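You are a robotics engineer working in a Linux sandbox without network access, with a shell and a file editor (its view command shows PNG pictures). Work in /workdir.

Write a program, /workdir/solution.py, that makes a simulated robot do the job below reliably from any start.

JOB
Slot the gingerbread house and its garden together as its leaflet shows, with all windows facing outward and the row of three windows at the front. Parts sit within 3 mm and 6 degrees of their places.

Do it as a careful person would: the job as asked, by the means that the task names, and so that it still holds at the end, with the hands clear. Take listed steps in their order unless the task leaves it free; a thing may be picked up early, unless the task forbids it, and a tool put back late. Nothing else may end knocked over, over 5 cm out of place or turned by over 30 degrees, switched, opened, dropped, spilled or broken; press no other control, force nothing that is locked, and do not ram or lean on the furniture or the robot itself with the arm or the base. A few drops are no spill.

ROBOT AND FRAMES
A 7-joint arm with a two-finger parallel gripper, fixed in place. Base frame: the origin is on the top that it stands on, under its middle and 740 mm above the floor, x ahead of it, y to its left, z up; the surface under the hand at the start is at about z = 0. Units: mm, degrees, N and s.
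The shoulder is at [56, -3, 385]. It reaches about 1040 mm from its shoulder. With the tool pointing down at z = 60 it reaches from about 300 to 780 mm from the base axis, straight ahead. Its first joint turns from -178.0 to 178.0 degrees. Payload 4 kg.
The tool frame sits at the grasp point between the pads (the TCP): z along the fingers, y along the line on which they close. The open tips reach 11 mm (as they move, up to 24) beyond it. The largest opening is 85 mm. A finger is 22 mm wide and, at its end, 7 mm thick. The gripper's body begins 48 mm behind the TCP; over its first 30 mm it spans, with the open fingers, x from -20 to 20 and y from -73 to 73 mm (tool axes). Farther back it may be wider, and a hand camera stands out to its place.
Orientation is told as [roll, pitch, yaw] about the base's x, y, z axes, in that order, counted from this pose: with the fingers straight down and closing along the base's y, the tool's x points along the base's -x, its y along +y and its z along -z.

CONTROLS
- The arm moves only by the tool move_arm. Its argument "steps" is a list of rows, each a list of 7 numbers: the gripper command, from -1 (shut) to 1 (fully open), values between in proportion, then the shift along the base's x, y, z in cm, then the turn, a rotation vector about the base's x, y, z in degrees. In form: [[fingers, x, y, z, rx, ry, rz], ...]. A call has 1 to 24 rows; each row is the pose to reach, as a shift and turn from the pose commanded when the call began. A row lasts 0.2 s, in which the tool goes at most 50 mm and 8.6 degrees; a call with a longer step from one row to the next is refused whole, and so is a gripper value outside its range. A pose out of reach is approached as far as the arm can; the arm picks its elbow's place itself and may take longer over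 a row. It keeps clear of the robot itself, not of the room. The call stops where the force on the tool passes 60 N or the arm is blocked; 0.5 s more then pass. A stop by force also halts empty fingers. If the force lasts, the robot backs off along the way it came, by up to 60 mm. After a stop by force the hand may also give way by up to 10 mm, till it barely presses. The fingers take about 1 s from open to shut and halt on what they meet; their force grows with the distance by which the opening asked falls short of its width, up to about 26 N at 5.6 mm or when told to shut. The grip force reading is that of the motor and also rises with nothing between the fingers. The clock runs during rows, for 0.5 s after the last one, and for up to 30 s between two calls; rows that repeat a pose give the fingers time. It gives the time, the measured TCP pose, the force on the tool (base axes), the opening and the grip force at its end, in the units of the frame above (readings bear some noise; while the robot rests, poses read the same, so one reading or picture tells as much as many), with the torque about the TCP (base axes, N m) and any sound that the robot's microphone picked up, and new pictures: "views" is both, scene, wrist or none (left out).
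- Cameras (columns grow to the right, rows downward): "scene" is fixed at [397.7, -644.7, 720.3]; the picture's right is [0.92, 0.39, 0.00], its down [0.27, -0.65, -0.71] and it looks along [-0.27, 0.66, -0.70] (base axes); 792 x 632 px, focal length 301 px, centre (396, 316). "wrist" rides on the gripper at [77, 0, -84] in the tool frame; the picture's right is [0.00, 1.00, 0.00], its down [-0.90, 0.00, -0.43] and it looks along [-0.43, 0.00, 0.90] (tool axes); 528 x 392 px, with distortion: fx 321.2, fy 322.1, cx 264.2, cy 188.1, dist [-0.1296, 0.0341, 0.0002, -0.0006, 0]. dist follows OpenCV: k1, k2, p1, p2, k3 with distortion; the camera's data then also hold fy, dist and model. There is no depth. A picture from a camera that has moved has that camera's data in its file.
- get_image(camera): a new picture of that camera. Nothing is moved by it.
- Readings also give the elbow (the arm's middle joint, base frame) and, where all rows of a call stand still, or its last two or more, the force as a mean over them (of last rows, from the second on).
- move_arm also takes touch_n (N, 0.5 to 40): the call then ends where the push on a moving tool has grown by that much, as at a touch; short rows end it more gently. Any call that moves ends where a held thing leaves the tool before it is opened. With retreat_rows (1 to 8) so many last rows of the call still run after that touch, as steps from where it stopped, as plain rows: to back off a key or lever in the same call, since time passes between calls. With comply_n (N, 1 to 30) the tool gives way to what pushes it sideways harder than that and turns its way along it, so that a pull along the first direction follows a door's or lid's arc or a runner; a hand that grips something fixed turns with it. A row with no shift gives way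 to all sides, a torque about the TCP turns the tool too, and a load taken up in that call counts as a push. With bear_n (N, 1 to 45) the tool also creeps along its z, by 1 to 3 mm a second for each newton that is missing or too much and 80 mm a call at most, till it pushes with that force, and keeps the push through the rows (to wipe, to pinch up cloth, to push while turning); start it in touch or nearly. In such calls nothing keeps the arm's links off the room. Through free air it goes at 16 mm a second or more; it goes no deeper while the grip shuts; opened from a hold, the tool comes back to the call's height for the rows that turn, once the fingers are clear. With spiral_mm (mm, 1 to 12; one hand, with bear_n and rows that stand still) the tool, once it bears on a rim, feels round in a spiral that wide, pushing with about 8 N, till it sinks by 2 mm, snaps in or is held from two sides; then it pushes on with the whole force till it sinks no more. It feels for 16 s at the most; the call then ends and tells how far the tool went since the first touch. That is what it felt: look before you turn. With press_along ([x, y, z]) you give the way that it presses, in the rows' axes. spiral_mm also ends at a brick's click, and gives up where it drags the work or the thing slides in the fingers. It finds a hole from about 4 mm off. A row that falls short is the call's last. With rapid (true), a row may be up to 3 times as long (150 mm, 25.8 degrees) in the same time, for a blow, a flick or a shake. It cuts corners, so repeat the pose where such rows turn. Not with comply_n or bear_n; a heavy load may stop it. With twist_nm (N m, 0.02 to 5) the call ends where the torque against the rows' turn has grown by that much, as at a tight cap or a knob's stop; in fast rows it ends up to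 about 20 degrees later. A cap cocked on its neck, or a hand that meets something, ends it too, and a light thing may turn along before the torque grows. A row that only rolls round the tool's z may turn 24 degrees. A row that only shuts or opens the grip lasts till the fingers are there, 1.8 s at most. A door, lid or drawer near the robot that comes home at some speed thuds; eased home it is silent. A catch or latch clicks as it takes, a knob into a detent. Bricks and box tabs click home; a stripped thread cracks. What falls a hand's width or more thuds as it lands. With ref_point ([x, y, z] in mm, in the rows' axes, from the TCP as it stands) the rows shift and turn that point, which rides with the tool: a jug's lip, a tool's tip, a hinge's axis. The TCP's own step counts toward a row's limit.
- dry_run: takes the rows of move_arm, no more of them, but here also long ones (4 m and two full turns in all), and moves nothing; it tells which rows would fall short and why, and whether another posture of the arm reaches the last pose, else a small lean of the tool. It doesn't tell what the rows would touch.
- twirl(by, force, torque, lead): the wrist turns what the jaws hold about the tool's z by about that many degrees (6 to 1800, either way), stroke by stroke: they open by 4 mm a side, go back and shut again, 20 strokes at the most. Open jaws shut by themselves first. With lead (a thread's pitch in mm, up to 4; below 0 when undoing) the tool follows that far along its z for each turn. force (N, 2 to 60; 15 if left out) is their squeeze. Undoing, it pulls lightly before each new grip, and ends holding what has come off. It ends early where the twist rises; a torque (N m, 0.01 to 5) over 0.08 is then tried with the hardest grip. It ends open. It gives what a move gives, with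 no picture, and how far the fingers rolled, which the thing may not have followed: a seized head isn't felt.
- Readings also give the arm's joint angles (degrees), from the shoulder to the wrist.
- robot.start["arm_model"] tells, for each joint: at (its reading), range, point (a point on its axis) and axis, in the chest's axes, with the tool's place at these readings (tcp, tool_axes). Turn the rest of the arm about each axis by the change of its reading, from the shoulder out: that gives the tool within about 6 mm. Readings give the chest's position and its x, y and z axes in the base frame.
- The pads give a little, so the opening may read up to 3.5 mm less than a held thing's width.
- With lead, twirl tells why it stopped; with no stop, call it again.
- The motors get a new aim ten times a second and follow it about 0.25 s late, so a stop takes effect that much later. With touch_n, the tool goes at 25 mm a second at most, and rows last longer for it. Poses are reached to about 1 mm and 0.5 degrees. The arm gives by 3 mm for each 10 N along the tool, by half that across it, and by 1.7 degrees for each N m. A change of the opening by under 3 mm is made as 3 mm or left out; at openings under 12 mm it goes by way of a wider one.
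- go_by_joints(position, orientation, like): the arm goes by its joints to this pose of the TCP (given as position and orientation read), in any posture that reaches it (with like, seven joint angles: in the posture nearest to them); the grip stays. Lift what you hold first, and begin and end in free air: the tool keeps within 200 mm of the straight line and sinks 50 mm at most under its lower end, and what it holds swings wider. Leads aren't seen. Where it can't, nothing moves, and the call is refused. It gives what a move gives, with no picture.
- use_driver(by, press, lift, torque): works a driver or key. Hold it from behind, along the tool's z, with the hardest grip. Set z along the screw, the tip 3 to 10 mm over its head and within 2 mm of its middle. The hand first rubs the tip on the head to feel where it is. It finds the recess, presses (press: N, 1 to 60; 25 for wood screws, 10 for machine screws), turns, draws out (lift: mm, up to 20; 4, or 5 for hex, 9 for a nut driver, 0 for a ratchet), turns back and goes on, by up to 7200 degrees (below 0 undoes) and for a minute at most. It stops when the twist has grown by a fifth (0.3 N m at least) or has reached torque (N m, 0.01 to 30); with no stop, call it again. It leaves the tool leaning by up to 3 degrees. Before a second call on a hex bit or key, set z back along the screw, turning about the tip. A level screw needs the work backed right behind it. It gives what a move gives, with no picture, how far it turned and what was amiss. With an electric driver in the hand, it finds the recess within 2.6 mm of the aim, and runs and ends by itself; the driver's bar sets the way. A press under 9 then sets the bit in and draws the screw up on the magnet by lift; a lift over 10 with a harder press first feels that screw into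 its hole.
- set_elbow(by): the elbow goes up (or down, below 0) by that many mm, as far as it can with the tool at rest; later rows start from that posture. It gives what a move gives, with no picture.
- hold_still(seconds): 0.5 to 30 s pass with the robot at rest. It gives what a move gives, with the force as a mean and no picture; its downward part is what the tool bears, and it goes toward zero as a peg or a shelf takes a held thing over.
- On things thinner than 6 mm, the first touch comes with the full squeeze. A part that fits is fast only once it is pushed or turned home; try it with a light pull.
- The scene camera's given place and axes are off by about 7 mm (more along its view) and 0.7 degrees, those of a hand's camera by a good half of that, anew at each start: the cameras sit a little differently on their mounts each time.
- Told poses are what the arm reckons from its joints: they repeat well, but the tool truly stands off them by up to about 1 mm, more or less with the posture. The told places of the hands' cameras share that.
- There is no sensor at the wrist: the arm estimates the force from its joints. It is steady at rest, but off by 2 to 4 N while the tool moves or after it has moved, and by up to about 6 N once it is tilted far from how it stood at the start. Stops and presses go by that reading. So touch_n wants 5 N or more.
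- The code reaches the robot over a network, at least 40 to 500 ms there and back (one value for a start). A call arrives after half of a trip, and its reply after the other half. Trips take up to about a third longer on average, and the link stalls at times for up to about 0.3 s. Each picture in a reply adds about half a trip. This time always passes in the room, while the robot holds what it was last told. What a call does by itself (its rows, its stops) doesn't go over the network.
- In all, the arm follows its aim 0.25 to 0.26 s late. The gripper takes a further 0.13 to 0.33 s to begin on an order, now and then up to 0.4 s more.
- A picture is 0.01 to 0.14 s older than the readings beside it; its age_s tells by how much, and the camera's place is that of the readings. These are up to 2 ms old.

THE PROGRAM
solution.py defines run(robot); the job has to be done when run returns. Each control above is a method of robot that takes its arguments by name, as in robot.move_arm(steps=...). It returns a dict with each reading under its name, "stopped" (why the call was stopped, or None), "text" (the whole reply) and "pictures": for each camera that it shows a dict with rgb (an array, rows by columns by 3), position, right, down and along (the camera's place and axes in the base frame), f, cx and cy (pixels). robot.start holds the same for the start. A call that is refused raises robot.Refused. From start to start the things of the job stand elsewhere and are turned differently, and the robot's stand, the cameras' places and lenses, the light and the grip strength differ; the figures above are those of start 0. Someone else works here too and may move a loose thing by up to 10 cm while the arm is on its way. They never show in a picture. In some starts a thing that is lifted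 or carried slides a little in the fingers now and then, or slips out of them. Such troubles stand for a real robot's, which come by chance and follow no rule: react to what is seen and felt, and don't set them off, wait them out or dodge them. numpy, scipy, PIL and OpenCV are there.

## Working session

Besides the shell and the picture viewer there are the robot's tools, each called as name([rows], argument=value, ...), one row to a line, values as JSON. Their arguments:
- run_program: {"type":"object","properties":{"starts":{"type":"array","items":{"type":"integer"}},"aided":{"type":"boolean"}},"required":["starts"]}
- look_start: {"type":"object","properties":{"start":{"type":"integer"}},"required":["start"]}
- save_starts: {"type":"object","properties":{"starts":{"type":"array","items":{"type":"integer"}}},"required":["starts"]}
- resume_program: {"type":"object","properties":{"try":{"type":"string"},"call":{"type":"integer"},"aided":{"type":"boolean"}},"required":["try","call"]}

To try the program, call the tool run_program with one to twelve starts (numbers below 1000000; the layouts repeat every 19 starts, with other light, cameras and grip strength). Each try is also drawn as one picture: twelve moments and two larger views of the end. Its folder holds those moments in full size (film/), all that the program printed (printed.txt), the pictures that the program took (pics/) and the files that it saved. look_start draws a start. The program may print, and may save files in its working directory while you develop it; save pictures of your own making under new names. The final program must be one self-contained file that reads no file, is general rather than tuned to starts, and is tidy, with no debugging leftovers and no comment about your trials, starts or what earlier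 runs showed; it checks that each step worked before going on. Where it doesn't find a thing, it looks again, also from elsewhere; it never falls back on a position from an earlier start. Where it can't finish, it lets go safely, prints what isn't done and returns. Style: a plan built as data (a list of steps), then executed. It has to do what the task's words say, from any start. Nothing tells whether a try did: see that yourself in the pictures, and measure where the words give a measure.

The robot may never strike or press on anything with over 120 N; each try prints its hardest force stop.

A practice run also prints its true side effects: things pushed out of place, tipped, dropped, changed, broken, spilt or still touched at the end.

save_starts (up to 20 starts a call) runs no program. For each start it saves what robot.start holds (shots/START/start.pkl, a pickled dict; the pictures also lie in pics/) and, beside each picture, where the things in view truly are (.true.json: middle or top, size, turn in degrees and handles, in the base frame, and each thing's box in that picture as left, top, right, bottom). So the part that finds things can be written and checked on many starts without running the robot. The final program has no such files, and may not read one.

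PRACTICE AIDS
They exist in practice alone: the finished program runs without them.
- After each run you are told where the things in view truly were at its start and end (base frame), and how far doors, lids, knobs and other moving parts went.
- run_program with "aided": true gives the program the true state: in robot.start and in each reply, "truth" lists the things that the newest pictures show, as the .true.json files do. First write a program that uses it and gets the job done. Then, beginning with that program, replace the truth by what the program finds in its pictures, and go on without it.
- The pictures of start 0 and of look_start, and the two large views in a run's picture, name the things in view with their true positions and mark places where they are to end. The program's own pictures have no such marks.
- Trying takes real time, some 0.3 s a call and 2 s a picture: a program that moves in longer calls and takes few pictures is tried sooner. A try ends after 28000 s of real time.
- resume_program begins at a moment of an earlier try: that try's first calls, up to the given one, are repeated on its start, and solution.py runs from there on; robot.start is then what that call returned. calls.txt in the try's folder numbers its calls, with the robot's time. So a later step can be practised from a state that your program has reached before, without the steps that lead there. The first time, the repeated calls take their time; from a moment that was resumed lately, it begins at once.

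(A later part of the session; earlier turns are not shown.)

```bash
cd /workdir; cat > devlib.py <<'E'
import numpy as np, pickle
from scipy.spatial.transform import Rotation as Rot
R0=np.diag([-1.,1.,-1.])
def rz(a): return Rot.from_euler('z',a,degrees=True).as_matrix()
def ry(a): return Rot.from_euler('y',a,degrees=True).as_matrix()
def rx(a): return Rot.from_euler('x',a,degrees=True).as_matrix()
def R_of(o): return Rot.from_euler('xyz',o,degrees=True).as_matrix()@R0
def o_of(R): return Rot.from_matrix(R@R0.T).as_euler('xyz',degrees=True)
CAM_T=np.array([77.,0,-84]); 
CAM_R=np.array([[0,1,0],[-0.9024,0,-0.4309],[-0.4309,0,0.9024]]).T
def look_pose(target,dist,yaw,dip):
    "camera looks at target from dist, heading yaw, dip degrees below the horizon"
    R=rz(yaw)@ry(-(64.5-dip))@R0
    al=R@CAM_R[:,2]
    return np.array(target,float)-al*dist-R@CAM_T,R
class Arm:
    def __init__(s,robot):
        s.r=robot; s.last=robot.start; s.p=np.array(s.last['position'],float); s.R=R_of(s.last['orientation']); s.g=1.0; s.shots=[]
    def go(s,p,R=None,g=None,step=45,rstep=8,views=None,hold=0,quiet=False,**kw):
        p=np.array(p,float); R=s.R if R is None else R
        if g is not None: s.g=g
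        while True:
            dp=p-s.p; rv=Rot.from_matrix(R@s.R.T).as_rotvec(degrees=True)
            n=max(1,int(np.ceil(max(np.linalg.norm(dp)/step,np.linalg.norm(rv)/rstep))))
            m=min(n,24-hold)
            rows=[[s.g,*(dp*k/n/10),*(rv*k/n)] for k in range(1,m+1)]
            if m==n: rows+= [rows[-1]]*hold
            a=dict(kw)
            if views and m==n: a['views']=views
            s.last=s.r.move_arm(steps=[[float(x) for x in r] for r in rows],**a)
            s.p=s.p+dp*m/n; s.R=Rot.from_rotvec(rv*m/n,degrees=True).as_matrix()@s.R
            if s.last['stopped']:
                print('STOP',s.last['stopped']); s.sync(); break
            if m==n: break
        if not quiet: print('at',np.round(p,1),np.round(o_of(R),1),'->',s.last['position'],s.last['orientation'],s.last['joint angles'],s.last['wrist_force'],s.last['width'])
        if views: s.keep(s.last)
        return s.last
    def sync(s):
        s.p=np.array(s.last['position'],float); s.R=R_of(s.last['orientation'])
    def keep(s,r):
        s.shots.append(r)
    def save(s,name='shots.pkl'): pickle.dump(s.shots,open(name,'wb'))
    def joints(s,p,R,like=None):
        kw={} if like is None else {'like':like}
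        s.last=s.r.go_by_joints(position=[float(x) for x in p],orientation=[float(x) for x in o_of(R)],**kw)
        s.p=np.array(p,float); s.R=R
        print('joints',s.last['text'])
E
cat > tmp/ex1.py <<'E'
def run(robot):
    a=Arm(robot)
    a.go([300,-350,380])
    a.go([480,-50,380],rz(-90)@R0)
    a.go([520,100,380],rz(-214)@R0)
    A=np.array([286,42.5,0]);B=np.array([521,388,0.]);e=(B-A)/np.linalg.norm(B-A)
    up=np.array([-e[1]*.5,e[0]*.5,.866])
    p,R=look_pose((A+B)/2+up*150,330,146,35)
    r=a.go(p,R,views='both',hold=2); print(r['text']); print(r.get('truth'))
    for v in (225,140,55):
        for u in (70,165,255,350):
            p,R=look_pose(A+e*u+up*v,165,146,32 if v>100 else 42)
            a.go(p,R,views='wrist',hold=2)
    a.save()
E
cat devlib.py tmp/ex1.py > solution.py
```

```text
(no output)
```

run_program(starts=[1], aided=true)

```text
start 1: the program ran to its end; ended at 29 s after 16 calls; force stops 0; side effects: none; picture: runs/003_start1/film.png
truly, at the start (base frame, mm): gingerbread base middle [454.0, -160.0, 12.0], turned 49.0 degrees; gingerbread gable middle [39.0, -328.0, 95.0], turned 47.0 degrees; gingerbread gable middle [146.0, -215.0, 95.0], turned 47.0 degrees; gingerbread front wall middle [106.0, -395.0, 60.0], turned 47.0 degrees; gingerbread back wall middle [216.0, -279.0, 60.0], turned 47.0 degrees; gingerbread roof middle [573.0, 61.0, 14.0], turned 45.0 degrees; chimney stack middle [641.0, -13.0, 15.0], turned 53.0 degrees; wafer chimney pot middle [691.0, 23.0, 15.0], turned -28.0 degrees; biscuit railing middle [212.0, -523.0, 24.0], turned 47.0 degrees; gingerbread roof middle [507.0, 157.0, 14.0], turned 50.0 degrees; chimney stack middle [709.0, -71.0, 15.0], turned -143.0 degrees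; wafer chimney pot middle [722.0, 66.0, 15.0], turned 48.0 degrees; biscuit railing middle [281.0, -450.0, 24.0], turned 47.0 degrees; iced biscuit door middle [350.0, -377.0, 39.0], turned 47.0 degrees; gingerbread bay window middle [714.0, 140.0, 28.0], turned -160.0 degrees; tree trunk biscuit middle [189.0, -438.0, 43.0], turned 47.0 degrees
truly, at the end (base frame, mm): gingerbread base middle [454.0, -160.0, 12.0], turned 49.0 degrees; gingerbread gable middle [39.0, -328.0, 95.0], turned 47.0 degrees; gingerbread gable middle [146.0, -215.0, 95.0], turned 47.0 degrees; gingerbread front wall middle [106.0, -395.0, 60.0], turned 47.0 degrees; gingerbread back wall middle [216.0, -279.0, 60.0], turned 47.0 degrees; gingerbread roof middle [573.0, 61.0, 14.0], turned 45.0 degrees; chimney stack middle [641.0, -13.0, 15.0], turned 53.0 degrees; wafer chimney pot middle [691.0, 23.0, 15.0], turned -28.0 degrees; biscuit railing middle [212.0, -523.0, 24.0], turned 47.0 degrees; gingerbread roof middle [507.0, 157.0, 14.0], turned 50.0 degrees; chimney stack middle [709.0, -71.0, 15.0], turned -143.0 degrees; wafer chimney pot middle [722.0, 66.0, 15.0], turned 48.0 degrees; biscuit railing middle [281.0, -450.0, 24.0], turned 47.0 degrees; iced biscuit door middle [350.0, -377.0, 39.0], turned 47.0 degrees; gingerbread bay window middle [714.0, 140.0, 28.0], turned -160.0 degrees; tree trunk biscuit middle [189.0, -438.0, 43.0], turned 47.0 degrees
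t': 0, 'foot_top_z': [0.0, 30.0]}, {'name': 'biscuit railing', 'centre': [281.0, -450.0, 24.0], 'size': [50.0, 8.0, 38.0], 'yaw': 47.0, 'tilt': 0, 'foot_top_z': [5.0, 43.0]}, {'name': 'iced biscuit door', 'centre': [350.0, -377.0, 39.0], 'size': [28.0, 8.0, 68.0], 'yaw': 47.0, 'tilt': 0, 'foot_top_z': [5.0, 73.0]}, {'name': 'gingerbread bay window', 'centre': [714.0, 140.0, 28.0], 'size': [38.0, 20.0, 56.0], 'yaw': -160.0, 'tilt': 0, 'foot_top_z': [0.0, 56.0]}, {'name': 'tree trunk biscuit', 'centre': [189.0, -438.0, 43.0], 'size': [54.0, 8.0, 76.0], 'yaw': 47.0, 'tilt': 0, 'foot_top_z': [5.0, 81.0]}]
at [257.1 146.9 252.8] [  0.  -32.5 146. ] -> [226.7, -110.6, 339.1] [-3.3, 4.0, -76.1] [33.8, 51.7, 130.4, 127.2, -31.8, 93.3, -146.9] [0.8, 1.0, -1.7] 85.2
at [310.6 225.5 252.8] [  0.  -32.5 146. ] -> [281.0, -32.4, 340.0] [-3.4, 3.9, -76.1] [45.7, 62.2, 133.6, 124.5, -36.5, 106.3, -158.3] [0.0, 0.2, 0.0] 85.2
at [361.2 299.9 252.8] [  0.  -32.5 146. ] -> [331.3, 42.0, 339.4] [-3.4, 3.9, -76.1] [54.0, 69.9, 133.2, 118.2, -44.2, 117.4, -172.7] [-0.8, 0.7, 0.5] 85.2
at [414.6 378.5 252.8] [  0.  -32.5 146. ] -> [336.9, 49.9, 339.3] [-3.5, 4.0, -76.1] [55.2, 70.0, 132.3, 117.3, -45.4, 117.6, -175.3] [-1.7, 0.7, -0.1] 85.2
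at [292.3 123.  179.1] [  0.  -32.5 146. ] -> [214.0, -205.5, 266.0] [-3.4, 3.9, -76.1] [9.4, 53.0, 109.2, 128.8, -44.7, 80.4, -134.7] [-1.5, 1.5, -1.0] 85.2
at [345.7 201.6 179.1] [  0.  -32.5 146. ] -> [267.5, -126.6, 265.8] [-3.4, 3.9, -76.1] [27.5, 58.9, 115.3, 130.6, -45.8, 88.1, -147.1] [-0.4, 0.6, -1.2] 85.2
at [396.3 276.  179.1] [  0.  -32.5 146. ] -> [318.1, -52.2, 265.4] [-3.4, 4.0, -76.1] [41.5, 65.8, 117.8, 127.8, -49.6, 97.5, -161.5] [0.2, 1.9, 1.5] 85.2
at [449.7 354.6 179.1] [  0.  -32.5 146. ] -> [371.2, 26.1, 265.7] [-3.2, 3.8, -76.2] [50.0, 76.2, 121.7, 120.7, -56.9, 112.1, -175.4] [0.1, 0.4, -0.1] 85.2
at [318.7 105.  109.8] [  0.  -22.5 146. ] -> [239.8, -224.3, 196.0] [3.6, -3.5, -76.0] [2.0, 64.5, 105.6, 138.4, -66.5, 82.3, -117.6] [-0.8, 1.1, -1.3] 85.2
at [372.1 183.6 109.8] [  0.  -22.5 146. ] -> [294.1, -144.3, 196.3] [3.4, -3.5, -76.0] [22.8, 68.9, 111.2, 140.7, -65.6, 86.2, -134.7] [-0.7, 1.1, -0.1] 85.2
at [422.7 258.  109.8] [  0.  -22.5 146. ] -> [344.6, -70.4, 196.6] [3.5, -3.5, -76.0] [40.1, 75.0, 113.6, 137.4, -67.2, 92.4, -154.7] [0.6, -0.1, -1.5] 85.2
at [476.2 336.5 109.8] [  0.  -22.5 146. ] -> [397.9, 8.0, 196.8] [3.5, -3.5, -76.0] [52.2, 83.9, 116.5, 129.3, -71.7, 102.8, -175.2] [0.1, -0.5, 0.1] 85.2
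```

```bash
cd /workdir; ls runs/003_start1 runs/003_start1/*/ | head -70; cut -c1-700 runs/003_start1/printed.txt | head -30; cat runs/003_start1/calls.txt | cut -c1-300
```

```text
runs/003_start1:
calls.txt
film
film.png
pics
printed.txt
shots.pkl
solution.py

runs/003_start1/film/:
00_0s.png
01_7s.png
02_7s.png
03_8s.png
04_8s.png
05_13s.png
06_13s.png
07_20s.png
08_20s.png
09_26s.png
10_26s.png
11_29s.png

runs/003_start1/pics/:
000_scene.json
000_scene.png
000_wrist.json
000_wrist.png
005_scene.json
005_scene.png
005_wrist.json
005_wrist.png
006_wrist.json
006_wrist.png
007_wrist.json
007_wrist.png
008_wrist.json
008_wrist.png
010_wrist.json
010_wrist.png
011_wrist.json
011_wrist.png
012_wrist.json
012_wrist.png
013_wrist.json
013_wrist.png
015_wrist.json
015_wrist.png
016_wrist.json
016_wrist.png
017_wrist.json
017_wrist.png
019_wrist.json
019_wrist.png
020_wrist.json
020_wrist.png
at [ 300. -350.  380.] [0. 0. 0.] -> [300.7, -350.0, 380.2] [0.0, 0.1, 0.0] [-58.1, 17.5, -3.3, 90.4, 1.2, 72.1, -125.5] [-1.2, 1.2, -0.8] 85.2
at [480. -50. 380.] [  0.   0. -90.] -> [452.3, -95.4, 379.4] [0.0, 0.0, -76.1] [30.1, 66.4, 123.6, 95.9, -59.5, 117.6, -175.4] [0.2, 1.8, 0.1] 85.2
at [520. 100. 380.] [  0.   0. 146.] -> [451.3, -96.1, 379.6] [0.1, 0.1, -76.2] [30.1, 66.3, 123.5, 96.1, -59.4, 117.5, -175.3] [0.4, 2.0, 1.4] 85.2
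at [475.8 166.8 283.9] [  0.  -29.5 146. ] -> [446.0, -91.6, 370.4] [-1.1, 1.5, -76.2] [30.1, 66.9, 122.5, 96.8, -58.6, 117.7, -174.8] [-0.4, 1.6, -0.3] 85.2
time_s: 8.2
position: [446.0, -91.6, 370.4]
orientation: [-1.1, 1.5, -76.2]
wrist_force: [-0.4, 1.6, -0.3]
moment: [-0.33, -0.02, 0.04]
width: 85.2
grasp_force: 0.1
joint angles: [30.1, 66.9, 122.5, 96.8, -58.6, 117.7, -174.8]
elbow: [403.9, 182.0, 544.9]
out of reach, approached as far as the arm can: row 1 (row 1: joint 6, 7 at its end (1 is at the shoulder); short by 20.0 mm and 5.0 degrees)
joints allow a turn about the tool's z of: [0.0, -360.0]
chest position: [0.1, -0.1, 384.8]
chest axes: [[1.0, 0.0, 0.0], [0.0, 1.0, 0.0], [0.0, 0.0, 1.0]]
[{'name': 'gingerbread base', 'centre': [454.0, -160.0, 12.0], 'size': [254.0, 254.0, 24.0], 'yaw': 49.0, 'tilt': 0, 'foot_top_z': [0.0, 24.0]}, {'name': 'gingerbread gable', 'centre': [39.0, -328.0, 95.0], 'size': [132.0, 8.0, 179.0], 'yaw': 47.0, 'tilt': 0, 'foot_top_z': [5.0, 184.0]}, {'name': 'gingerbread gable', 'centre': [146.0, -215.0, 95.0], 'size': [132.0, 8.0, 179.0], 'yaw': 47.0, 'tilt': 0, 'foot_top_z': [5.0, 184.0]}, {'name': 'gingerbread front wall', 'centre': [106.0, -395.0, 60.0], 'size': [148.0, 8.0, 109.0], 'yaw': 47.0, 'tilt': 0, 'foot_top_z': [5.0, 114.0]}, {'name': 'gingerbread back wall', 'centre': [216.0, -279.0, 60.0], 'size': [148.0, 8.0, 109.0], 'yaw': 47.0, 'tilt':
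at [257.1 146.9 252.8] [  0.  -32.5 146. ] -> [226.7, -110.6, 339.1] [-3.3, 4.0, -76.1] [33.8, 51.7, 130.4, 127.2, -31.8, 93.3, -146.9] [0.8, 1.0, -1.7] 85.2
at [310.6 225.5 252.8] [  0.  -32.5 146. ] -> [281.0, -32.4, 340.0] [-3.4, 3.9, -76.1] [45.7, 62.2, 133.6, 124.5, -36.5, 106.3, -158.3] [0.0, 0.2, 0.0] 85.2
at [361.2 299.9 252.8] [  0.  -32.5 146. ] -> [331.3, 42.0, 339.4] [-3.4, 3.9, -76.1] [54.0, 69.9, 133.2, 118.2, -44.2, 117.4, -172.7] [-0.8, 0.7, 0.5] 85.2
at [414.6 378.5 252.8] [  0.  -32.5 146. ] -> [336.9, 49.9, 339.3] [-3.5, 4.0, -76.1] [55.2, 70.0, 132.3, 117.3, -45.4, 117.6, -175.3] [-1.7, 0.7, -0.1] 85.2
at [292.3 123.  179.1] [  0.  -32.5 146. ] -> [214.0, -205.5, 266.0] [-3.4, 3.9, -76.1] [9.4, 53.0, 109.2, 128.8, -44.7, 80.4, -134.7] [-1.5, 1.5, -1.0] 85.2
at [345.7 201.6 179.1] [  0.  -32.5 146. ] -> [267.5, -126.6, 265.8] [-3.4, 3.9, -76.1] [27.5, 58.9, 115.3, 130.6, -45.8, 88.1, -147.1] [-0.4, 0.6, -1.2] 85.2
at [396.3 276.  179.1] [  0.  -32.5 146. ] -> [318.1, -52.2, 265.4] [-3.4, 4.0, -76.1] [41.5, 65.8, 117.8, 127.8, -49.6, 97.5, -161.5] [0.2, 1.9, 1.5] 85.2
at [449.7 354.6 179.1] [  0.  -32.5 146. ] -> [371.2, 26.1, 265.7] [-3.2, 3.8, -76.2] [50.0, 76.2, 121.7, 120.7, -56.9, 112.1, -175.4] [0.1, 0.4, -0.1] 85.2
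at [318.7 105.  109.8] [  0.  -22.5 146. ] -> [239.8, -224.3, 196.0] [3.6, -3.5, -76.0] [2.0, 64.5, 105.6, 138.4, -66.5, 82.3, -117.6] [-0.8, 1.1, -1.3] 85.2
at [372.1 183.6 109.8] [  0.  -22.5 146. ] -> [294.1, -144.3, 196.3] [3.4, -3.5, -76.0] [22.8, 68.9, 111.2, 140.7, -65.6, 86.2, -134.7] [-0.7, 1.1, -0.1] 85.2
at [422.7 258.  109.8] [  0.  -22.5 146. ] -> [344.6, -70.4, 196.6] [3.5, -3.5, -76.0] [40.1, 75.0, 113.6, 137.4, -67.2, 92.4, -154.7] [0.6, -0.1, -1.5] 85.2
at [476.2 336.5 109.8] [  0.  -22.5 146. ] -> [397.9, 8.0, 196.8] [3.5, -3.5, -76.0] [52.2, 83.9, 116.5, 129.3, -71.7, 102.8, -175.2] [0.1, -0.5, 0.1] 85.2
1 2.3 s move_arm
2 6.6 s move_arm
3 7.4 s move_arm
4 8.2 s move_arm
5 10.2 s move_arm
6 11.8 s move_arm
7 13.4 s move_arm
8 14.2 s move_arm
9 16.6 s move_arm
10 18.2 s move_arm
11 19.9 s move_arm
12 21.5 s move_arm
13 23.9 s move_arm
14 25.5 s move_arm
15 27.1 s move_arm
16 29.0 s move_arm
```

View /workdir/runs/003_start1/film.png

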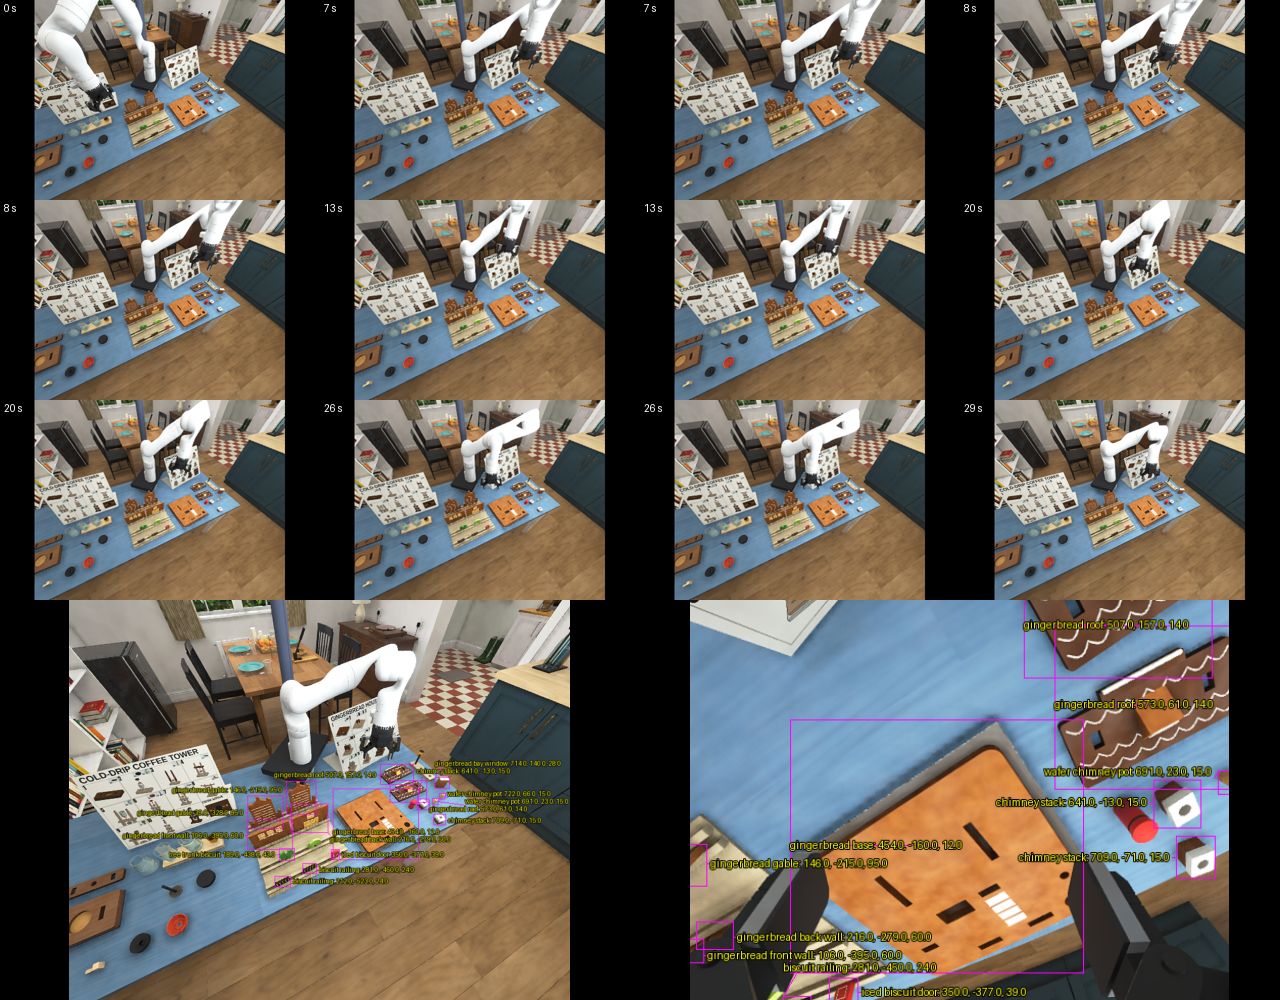

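```bash
cd /workdir; cat > devlib.py <<'E'
import numpy as np, pickle
from scipy.spatial.transform import Rotation as Rot
R0=np.diag([-1.,1.,-1.])
def rz(a): return Rot.from_euler('z',a,degrees=True).as_matrix()
def ry(a): return Rot.from_euler('y',a,degrees=True).as_matrix()
def rx(a): return Rot.from_euler('x',a,degrees=True).as_matrix()
def R_of(o): return Rot.from_euler('xyz',o,degrees=True).as_matrix()@R0
def o_of(R): return Rot.from_matrix(R@R0.T).as_euler('xyz',degrees=True)
def wrap(a): return (a+180)%360-180
CAM_T=np.array([77.,0,-84]); 
CAM_R=np.array([[0,1,0],[-0.9024,0,-0.4309],[-0.4309,0,0.9024]]).T
AX=np.array([60.,0,0])
def look_pose(target,dist,yaw,dip):
    "camera looks at target from dist, heading yaw, dip degrees below the horizon"
    R=rz(yaw)@ry(-(64.5-dip))@R0
    al=R@CAM_R[:,2]
    return np.array(target,float)-al*dist-R@CAM_T,R
def azim(p): return np.degrees(np.arctan2(p[1],p[0]-60))
def twist(R):
    q=Rot.from_matrix(R@R0.T).as_quat(); return np.degrees(2*np.arctan2(q[2],q[3]))
class Arm:
    def __init__(s,robot):
        s.r=robot; s.last=robot.start; s.sync(); s.g=1.0; s.shots=[]
        s.j7=s.last['joint angles'][6]
    def run(s,poses,g=None,views=None,quiet=False,**kw):
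        if g is not None: s.g=g
        while poses:
            now,poses=poses[:24],poses[24:]
            rows=[[float(x) for x in [s.g,*((p-s.p)/10),*Rot.from_matrix(R@s.R.T).as_rotvec(degrees=True)]] for p,R in now]
            a=dict(kw)
            if views and not poses: a['views']=views
            s.last=s.r.move_arm(steps=rows,**a)
            s.p,s.R=now[-1]
            if s.last['stopped'] or 'out of reach' in s.last['text']:
                print('STOP',s.last['stopped'],[l for l in s.last['text'].split('\n') if 'reach' in l]); s.sync(); break
        if not quiet: print('at',np.round(s.p,1),np.round(o_of(s.R),1),'->',s.last['position'],s.last['orientation'],s.last['joint angles'],s.last['wrist_force'],s.last['width'])
        if views: s.shots.append(s.last)
        return s.last
    def go(s,p,R=None,step=45,rstep=8,hold=0,**kw):
        p=np.array(p,float); R=s.R if R is None else R
        dp=p-s.p; rv=Rot.from_matrix(R@s.R.T).as_rotvec(degrees=True)
        n=max(1,int(np.ceil(max(np.linalg.norm(dp)/step,np.linalg.norm(rv)/rstep))))
        poses=[(s.p+dp*k/n,Rot.from_rotvec(rv*k/n,degrees=True).as_matrix()@s.R) for k in range(1,n+1)]
        return s.run(poses+[poses[-1]]*hold,**kw)
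    def swing(s,p,R,hold=0,**kw):
        p=np.array(p,float)
        a0,a1=azim(s.p),azim(p); r0,r1=[np.hypot(q[0]-60,q[1]) for q in (s.p,p)]
        y0,y1=twist(s.R),twist(R)
        j0=wrap(y0-a0-180); j0+=360*round((s.last['joint angles'][6]-j0)/360)
        j1=wrap(y1-a1-180)
        dy=(j1-j0)+(a1-a0)
        T0=rz(-y0)@s.R; T1=rz(-y1)@R; tv=Rot.from_matrix(T1@T0.T).as_rotvec(degrees=True)
        L=np.linalg.norm([np.radians(a1-a0)*max(r0,r1),r1-r0,p[2]-s.p[2]])
        n=max(1,int(np.ceil(max(L/45,np.hypot(dy,np.linalg.norm(tv))/8))))
        poses=[]
        for k in range(1,n+1):
            t=k/n;a=np.radians(a0+(a1-a0)*t);r=r0+(r1-r0)*t
            poses.append((np.array([60+r*np.cos(a),r*np.sin(a),s.p[2]+(p[2]-s.p[2])*t]),rz(y0+dy*t)@Rot.from_rotvec(tv*t,degrees=True).as_matrix()@T0))
        return s.run(poses+[poses[-1]]*hold,**kw)
    def sync(s):
        s.p=np.array(s.last['position'],float); s.R=R_of(s.last['orientation'])
    def save(s,name='shots.pkl'): pickle.dump(s.shots,open(name,'wb'))
E
cat > tmp/ex1.py <<'E'
def run(robot):
    a=Arm(robot)
    a.go(a.p+[0,0,70])
    a.swing([540,50,340],rz(146)@R0)
    A=np.array([286,42.5,0]);B=np.array([521,388,0.]);e=(B-A)/np.linalg.norm(B-A)
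    up=np.array([-e[1]*.5,e[0]*.5,.866])
    p,R=look_pose((A+B)/2+up*150,330,146,35)
    r=a.swing(p,R,views='both',hold=2)
    for v in (225,140,55):
        for u in (70,165,255,350)[::1 if v!=140 else -1]:
            p,R=look_pose(A+e*u+up*v,160,146,32 if v>100 else 42)
            a.go(p,R,views='wrist',hold=2)
    a.save()
E
cat devlib.py tmp/ex1.py > solution.py
```

```text
(no output)
```

run_program(starts=[1])

```text
start 1: the program ran to its end; ended at 27 s after 15 calls; force stops 0; side effects: none; picture: runs/004_start1/film.png
truly, at the start (base frame, mm): gingerbread base middle [454.0, -160.0, 12.0], turned 49.0 degrees; gingerbread gable middle [39.0, -328.0, 95.0], turned 47.0 degrees; gingerbread gable middle [146.0, -215.0, 95.0], turned 47.0 degrees; gingerbread front wall middle [106.0, -395.0, 60.0], turned 47.0 degrees; gingerbread back wall middle [216.0, -279.0, 60.0], turned 47.0 degrees; gingerbread roof middle [573.0, 61.0, 14.0], turned 45.0 degrees; chimney stack middle [641.0, -13.0, 15.0], turned 53.0 degrees; wafer chimney pot middle [691.0, 23.0, 15.0], turned -28.0 degrees; biscuit railing middle [212.0, -523.0, 24.0], turned 47.0 degrees; gingerbread roof middle [507.0, 157.0, 14.0], turned 50.0 degrees; chimney stack middle [709.0, -71.0, 15.0], turned -143.0 degrees; wafer chimney pot middle [722.0, 66.0, 15.0], turned 48.0 degrees; biscuit railing middle [281.0, -450.0, 24.0], turned 47.0 degrees; iced biscuit door middle [350.0, -377.0, 39.0], turned 47.0 degrees; gingerbread bay window middle [714.0, 140.0, 28.0], turned -160.0 degrees; tree trunk biscuit middle [189.0, -438.0, 43.0], turned 47.0 degrees
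truly, at the end (base frame, mm): gingerbread base middle [454.0, -160.0, 12.0], turned 49.0 degrees; gingerbread gable middle [39.0, -328.0, 95.0], turned 47.0 degrees; gingerbread gable middle [146.0, -215.0, 95.0], turned 47.0 degrees; gingerbread front wall middle [106.0, -395.0, 60.0], turned 47.0 degrees; gingerbread back wall middle [216.0, -279.0, 60.0], turned 47.0 degrees; gingerbread roof middle [573.0, 61.0, 14.0], turned 45.0 degrees; chimney stack middle [641.0, -13.0, 15.0], turned 53.0 degrees; wafer chimney pot middle [691.0, 23.0, 15.0], turned -28.0 degrees; biscuit railing middle [212.0, -523.0, 24.0], turned 47.0 degrees; gingerbread roof middle [507.0, 157.0, 14.0], turned 50.0 degrees; chimney stack middle [709.0, -71.0, 15.0], turned -143.0 degrees; wafer chimney pot middle [722.0, 66.0, 15.0], turned 48.0 degrees; biscuit railing middle [281.0, -450.0, 24.0], turned 47.0 degrees; iced biscuit door middle [350.0, -377.0, 39.0], turned 47.0 degrees; gingerbread bay window middle [714.0, 140.0, 28.0], turned -160.0 degrees; tree trunk biscuit middle [189.0, -438.0, 43.0], turned 47.0 degrees
at [   7.  -459.7  346.9] [0. 0. 0.] -> [7.1, -459.3, 347.8] [-0.1, 0.0, 0.0] [-94.2, 23.5, 3.8, 87.6, -1.6, 68.8, -81.8] [0.6, 0.5, -0.6] 85.2
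at [540.  50. 340.] [  0.   0. 146.] -> [540.0, 50.2, 340.1] [-0.1, -0.1, 146.1] [-18.9, 32.5, -40.9, 83.0, 21.5, 72.5, -57.9] [-0.3, 1.0, -0.6] 85.2
at [475.8 166.8 283.9] [  0.  -29.5 146. ] -> [475.4, 167.1, 284.1] [0.0, -29.4, 145.9] [-14.3, 48.2, -44.5, 77.5, 7.1, 81.2, -60.0] [1.4, 0.6, 0.9] 85.2
at [253.6 149.3 250.1] [  0.  -32.5 146. ] -> [253.1, 149.2, 250.1] [0.0, -32.4, 146.0] [-28.3, 33.4, -52.5, 122.6, -1.1, 54.3, -56.7] [0.7, 0.2, 2.0] 85.2
at [307.  227.9 250.1] [  0.  -32.5 146. ] -> [306.6, 228.0, 250.3] [0.0, -32.4, 146.0] [-13.5, 39.6, -49.4, 109.6, -0.5, 56.6, -65.9] [0.6, 1.1, 0.1] 85.2
at [357.7 302.3 250.1] [  0.  -32.5 146. ] -> [357.4, 302.5, 250.4] [0.0, -32.4, 146.0] [-2.1, 46.0, -46.8, 94.6, 1.3, 61.4, -72.3] [0.8, 0.1, 1.1] 85.2
at [411.1 380.8 250.1] [  0.  -32.5 146. ] -> [410.8, 381.1, 250.3] [0.0, -32.4, 146.0] [9.4, 53.3, -42.8, 75.4, 2.0, 69.4, -76.0] [-0.6, 0.6, 0.5] 85.2
at [446.2 356.9 176.5] [  0.  -32.5 146. ] -> [446.0, 357.5, 176.7] [0.0, -32.4, 146.0] [7.3, 61.4, -41.1, 73.3, 5.9, 66.4, -71.2] [-0.9, 0.1, 1.7] 85.2
at [392.8 278.4 176.5] [  0.  -32.5 146. ] -> [392.1, 278.1, 176.5] [0.0, -32.3, 146.0] [-3.3, 54.8, -43.1, 92.9, 6.2, 57.3, -67.9] [0.7, 0.0, 0.6] 85.2
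at [342.2 204.  176.5] [  0.  -32.5 146. ] -> [341.8, 204.2, 176.3] [0.0, -32.4, 146.0] [-13.2, 49.5, -43.6, 107.6, 6.0, 51.3, -62.4] [-0.8, 0.4, 1.8] 85.2
at [288.8 125.4 176.5] [  0.  -32.5 146. ] -> [288.5, 125.6, 176.8] [0.0, -32.4, 146.0] [-25.6, 45.3, -44.5, 120.3, 8.1, 47.4, -55.9] [0.0, 0.8, 1.7] 85.2
at [315.6 107.1 106.5] [  0.  -22.5 146. ] -> [314.7, 107.3, 106.7] [-0.1, -22.6, 146.1] [-18.0, 48.5, -34.5, 123.5, 18.0, 32.0, -61.0] [0.6, 0.1, 0.6] 85.2
at [369.  185.6 106.5] [  0.  -22.5 146. ] -> [368.6, 186.4, 106.4] [-0.1, -22.6, 146.1] [-6.8, 51.9, -34.7, 110.4, 13.7, 38.4, -65.5] [0.5, -0.7, 0.3] 85.2
at [419.7 260.1 106.5] [  0.  -22.5 146. ] -> [419.4, 260.7, 106.8] [-0.2, -22.6, 146.1] [1.7, 56.7, -35.3, 95.3, 12.9, 46.4, -69.9] [0.0, 0.3, 1.2] 85.2
at [473.1 338.6 106.5] [  0.  -22.5 146. ] -> [471.9, 338.7, 106.6] [-0.1, -22.6, 146.1] [11.1, 62.7, -33.7, 76.3, 11.0, 56.4, -71.7] [1.3, -0.4, -0.2] 85.2
```

```bash
cd /workdir; cat > tmp/mont.py <<'E'
import sys,pickle,numpy as np
from PIL import Image
def mont(ims,out,cols=2,scale=1.5,rot=0):
    ims=[Image.fromarray(np.asarray(i)).rotate(rot) for i in ims]
    w,h=[int(x*scale) for x in ims[0].size]
    o=Image.new('RGB',(w*cols,h*((len(ims)+cols-1)//cols)))
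    for i,m in enumerate(ims): o.paste(m.resize((w,h),Image.LANCZOS),((i%cols)*w,(i//cols)*h))
    o.save(out)
E
python3 -c "
import sys;sys.path.insert(0,'tmp')
from mont import *
S=pickle.load(open('runs/004_start1/shots.pkl','rb'))
I=[s['pictures']['wrist']['rgb'] for s in S]
mont(I[:1],'tmp/l0.png',1,2.5,180)
mont(I[1:5],'tmp/l1.png',2,1.7,180)
mont(I[5:9][::-1],'tmp/l2.png',2,1.7,180)
mont(I[9:13],'tmp/l3.png',2,1.7,180)
"
```

```text
(no output)
```

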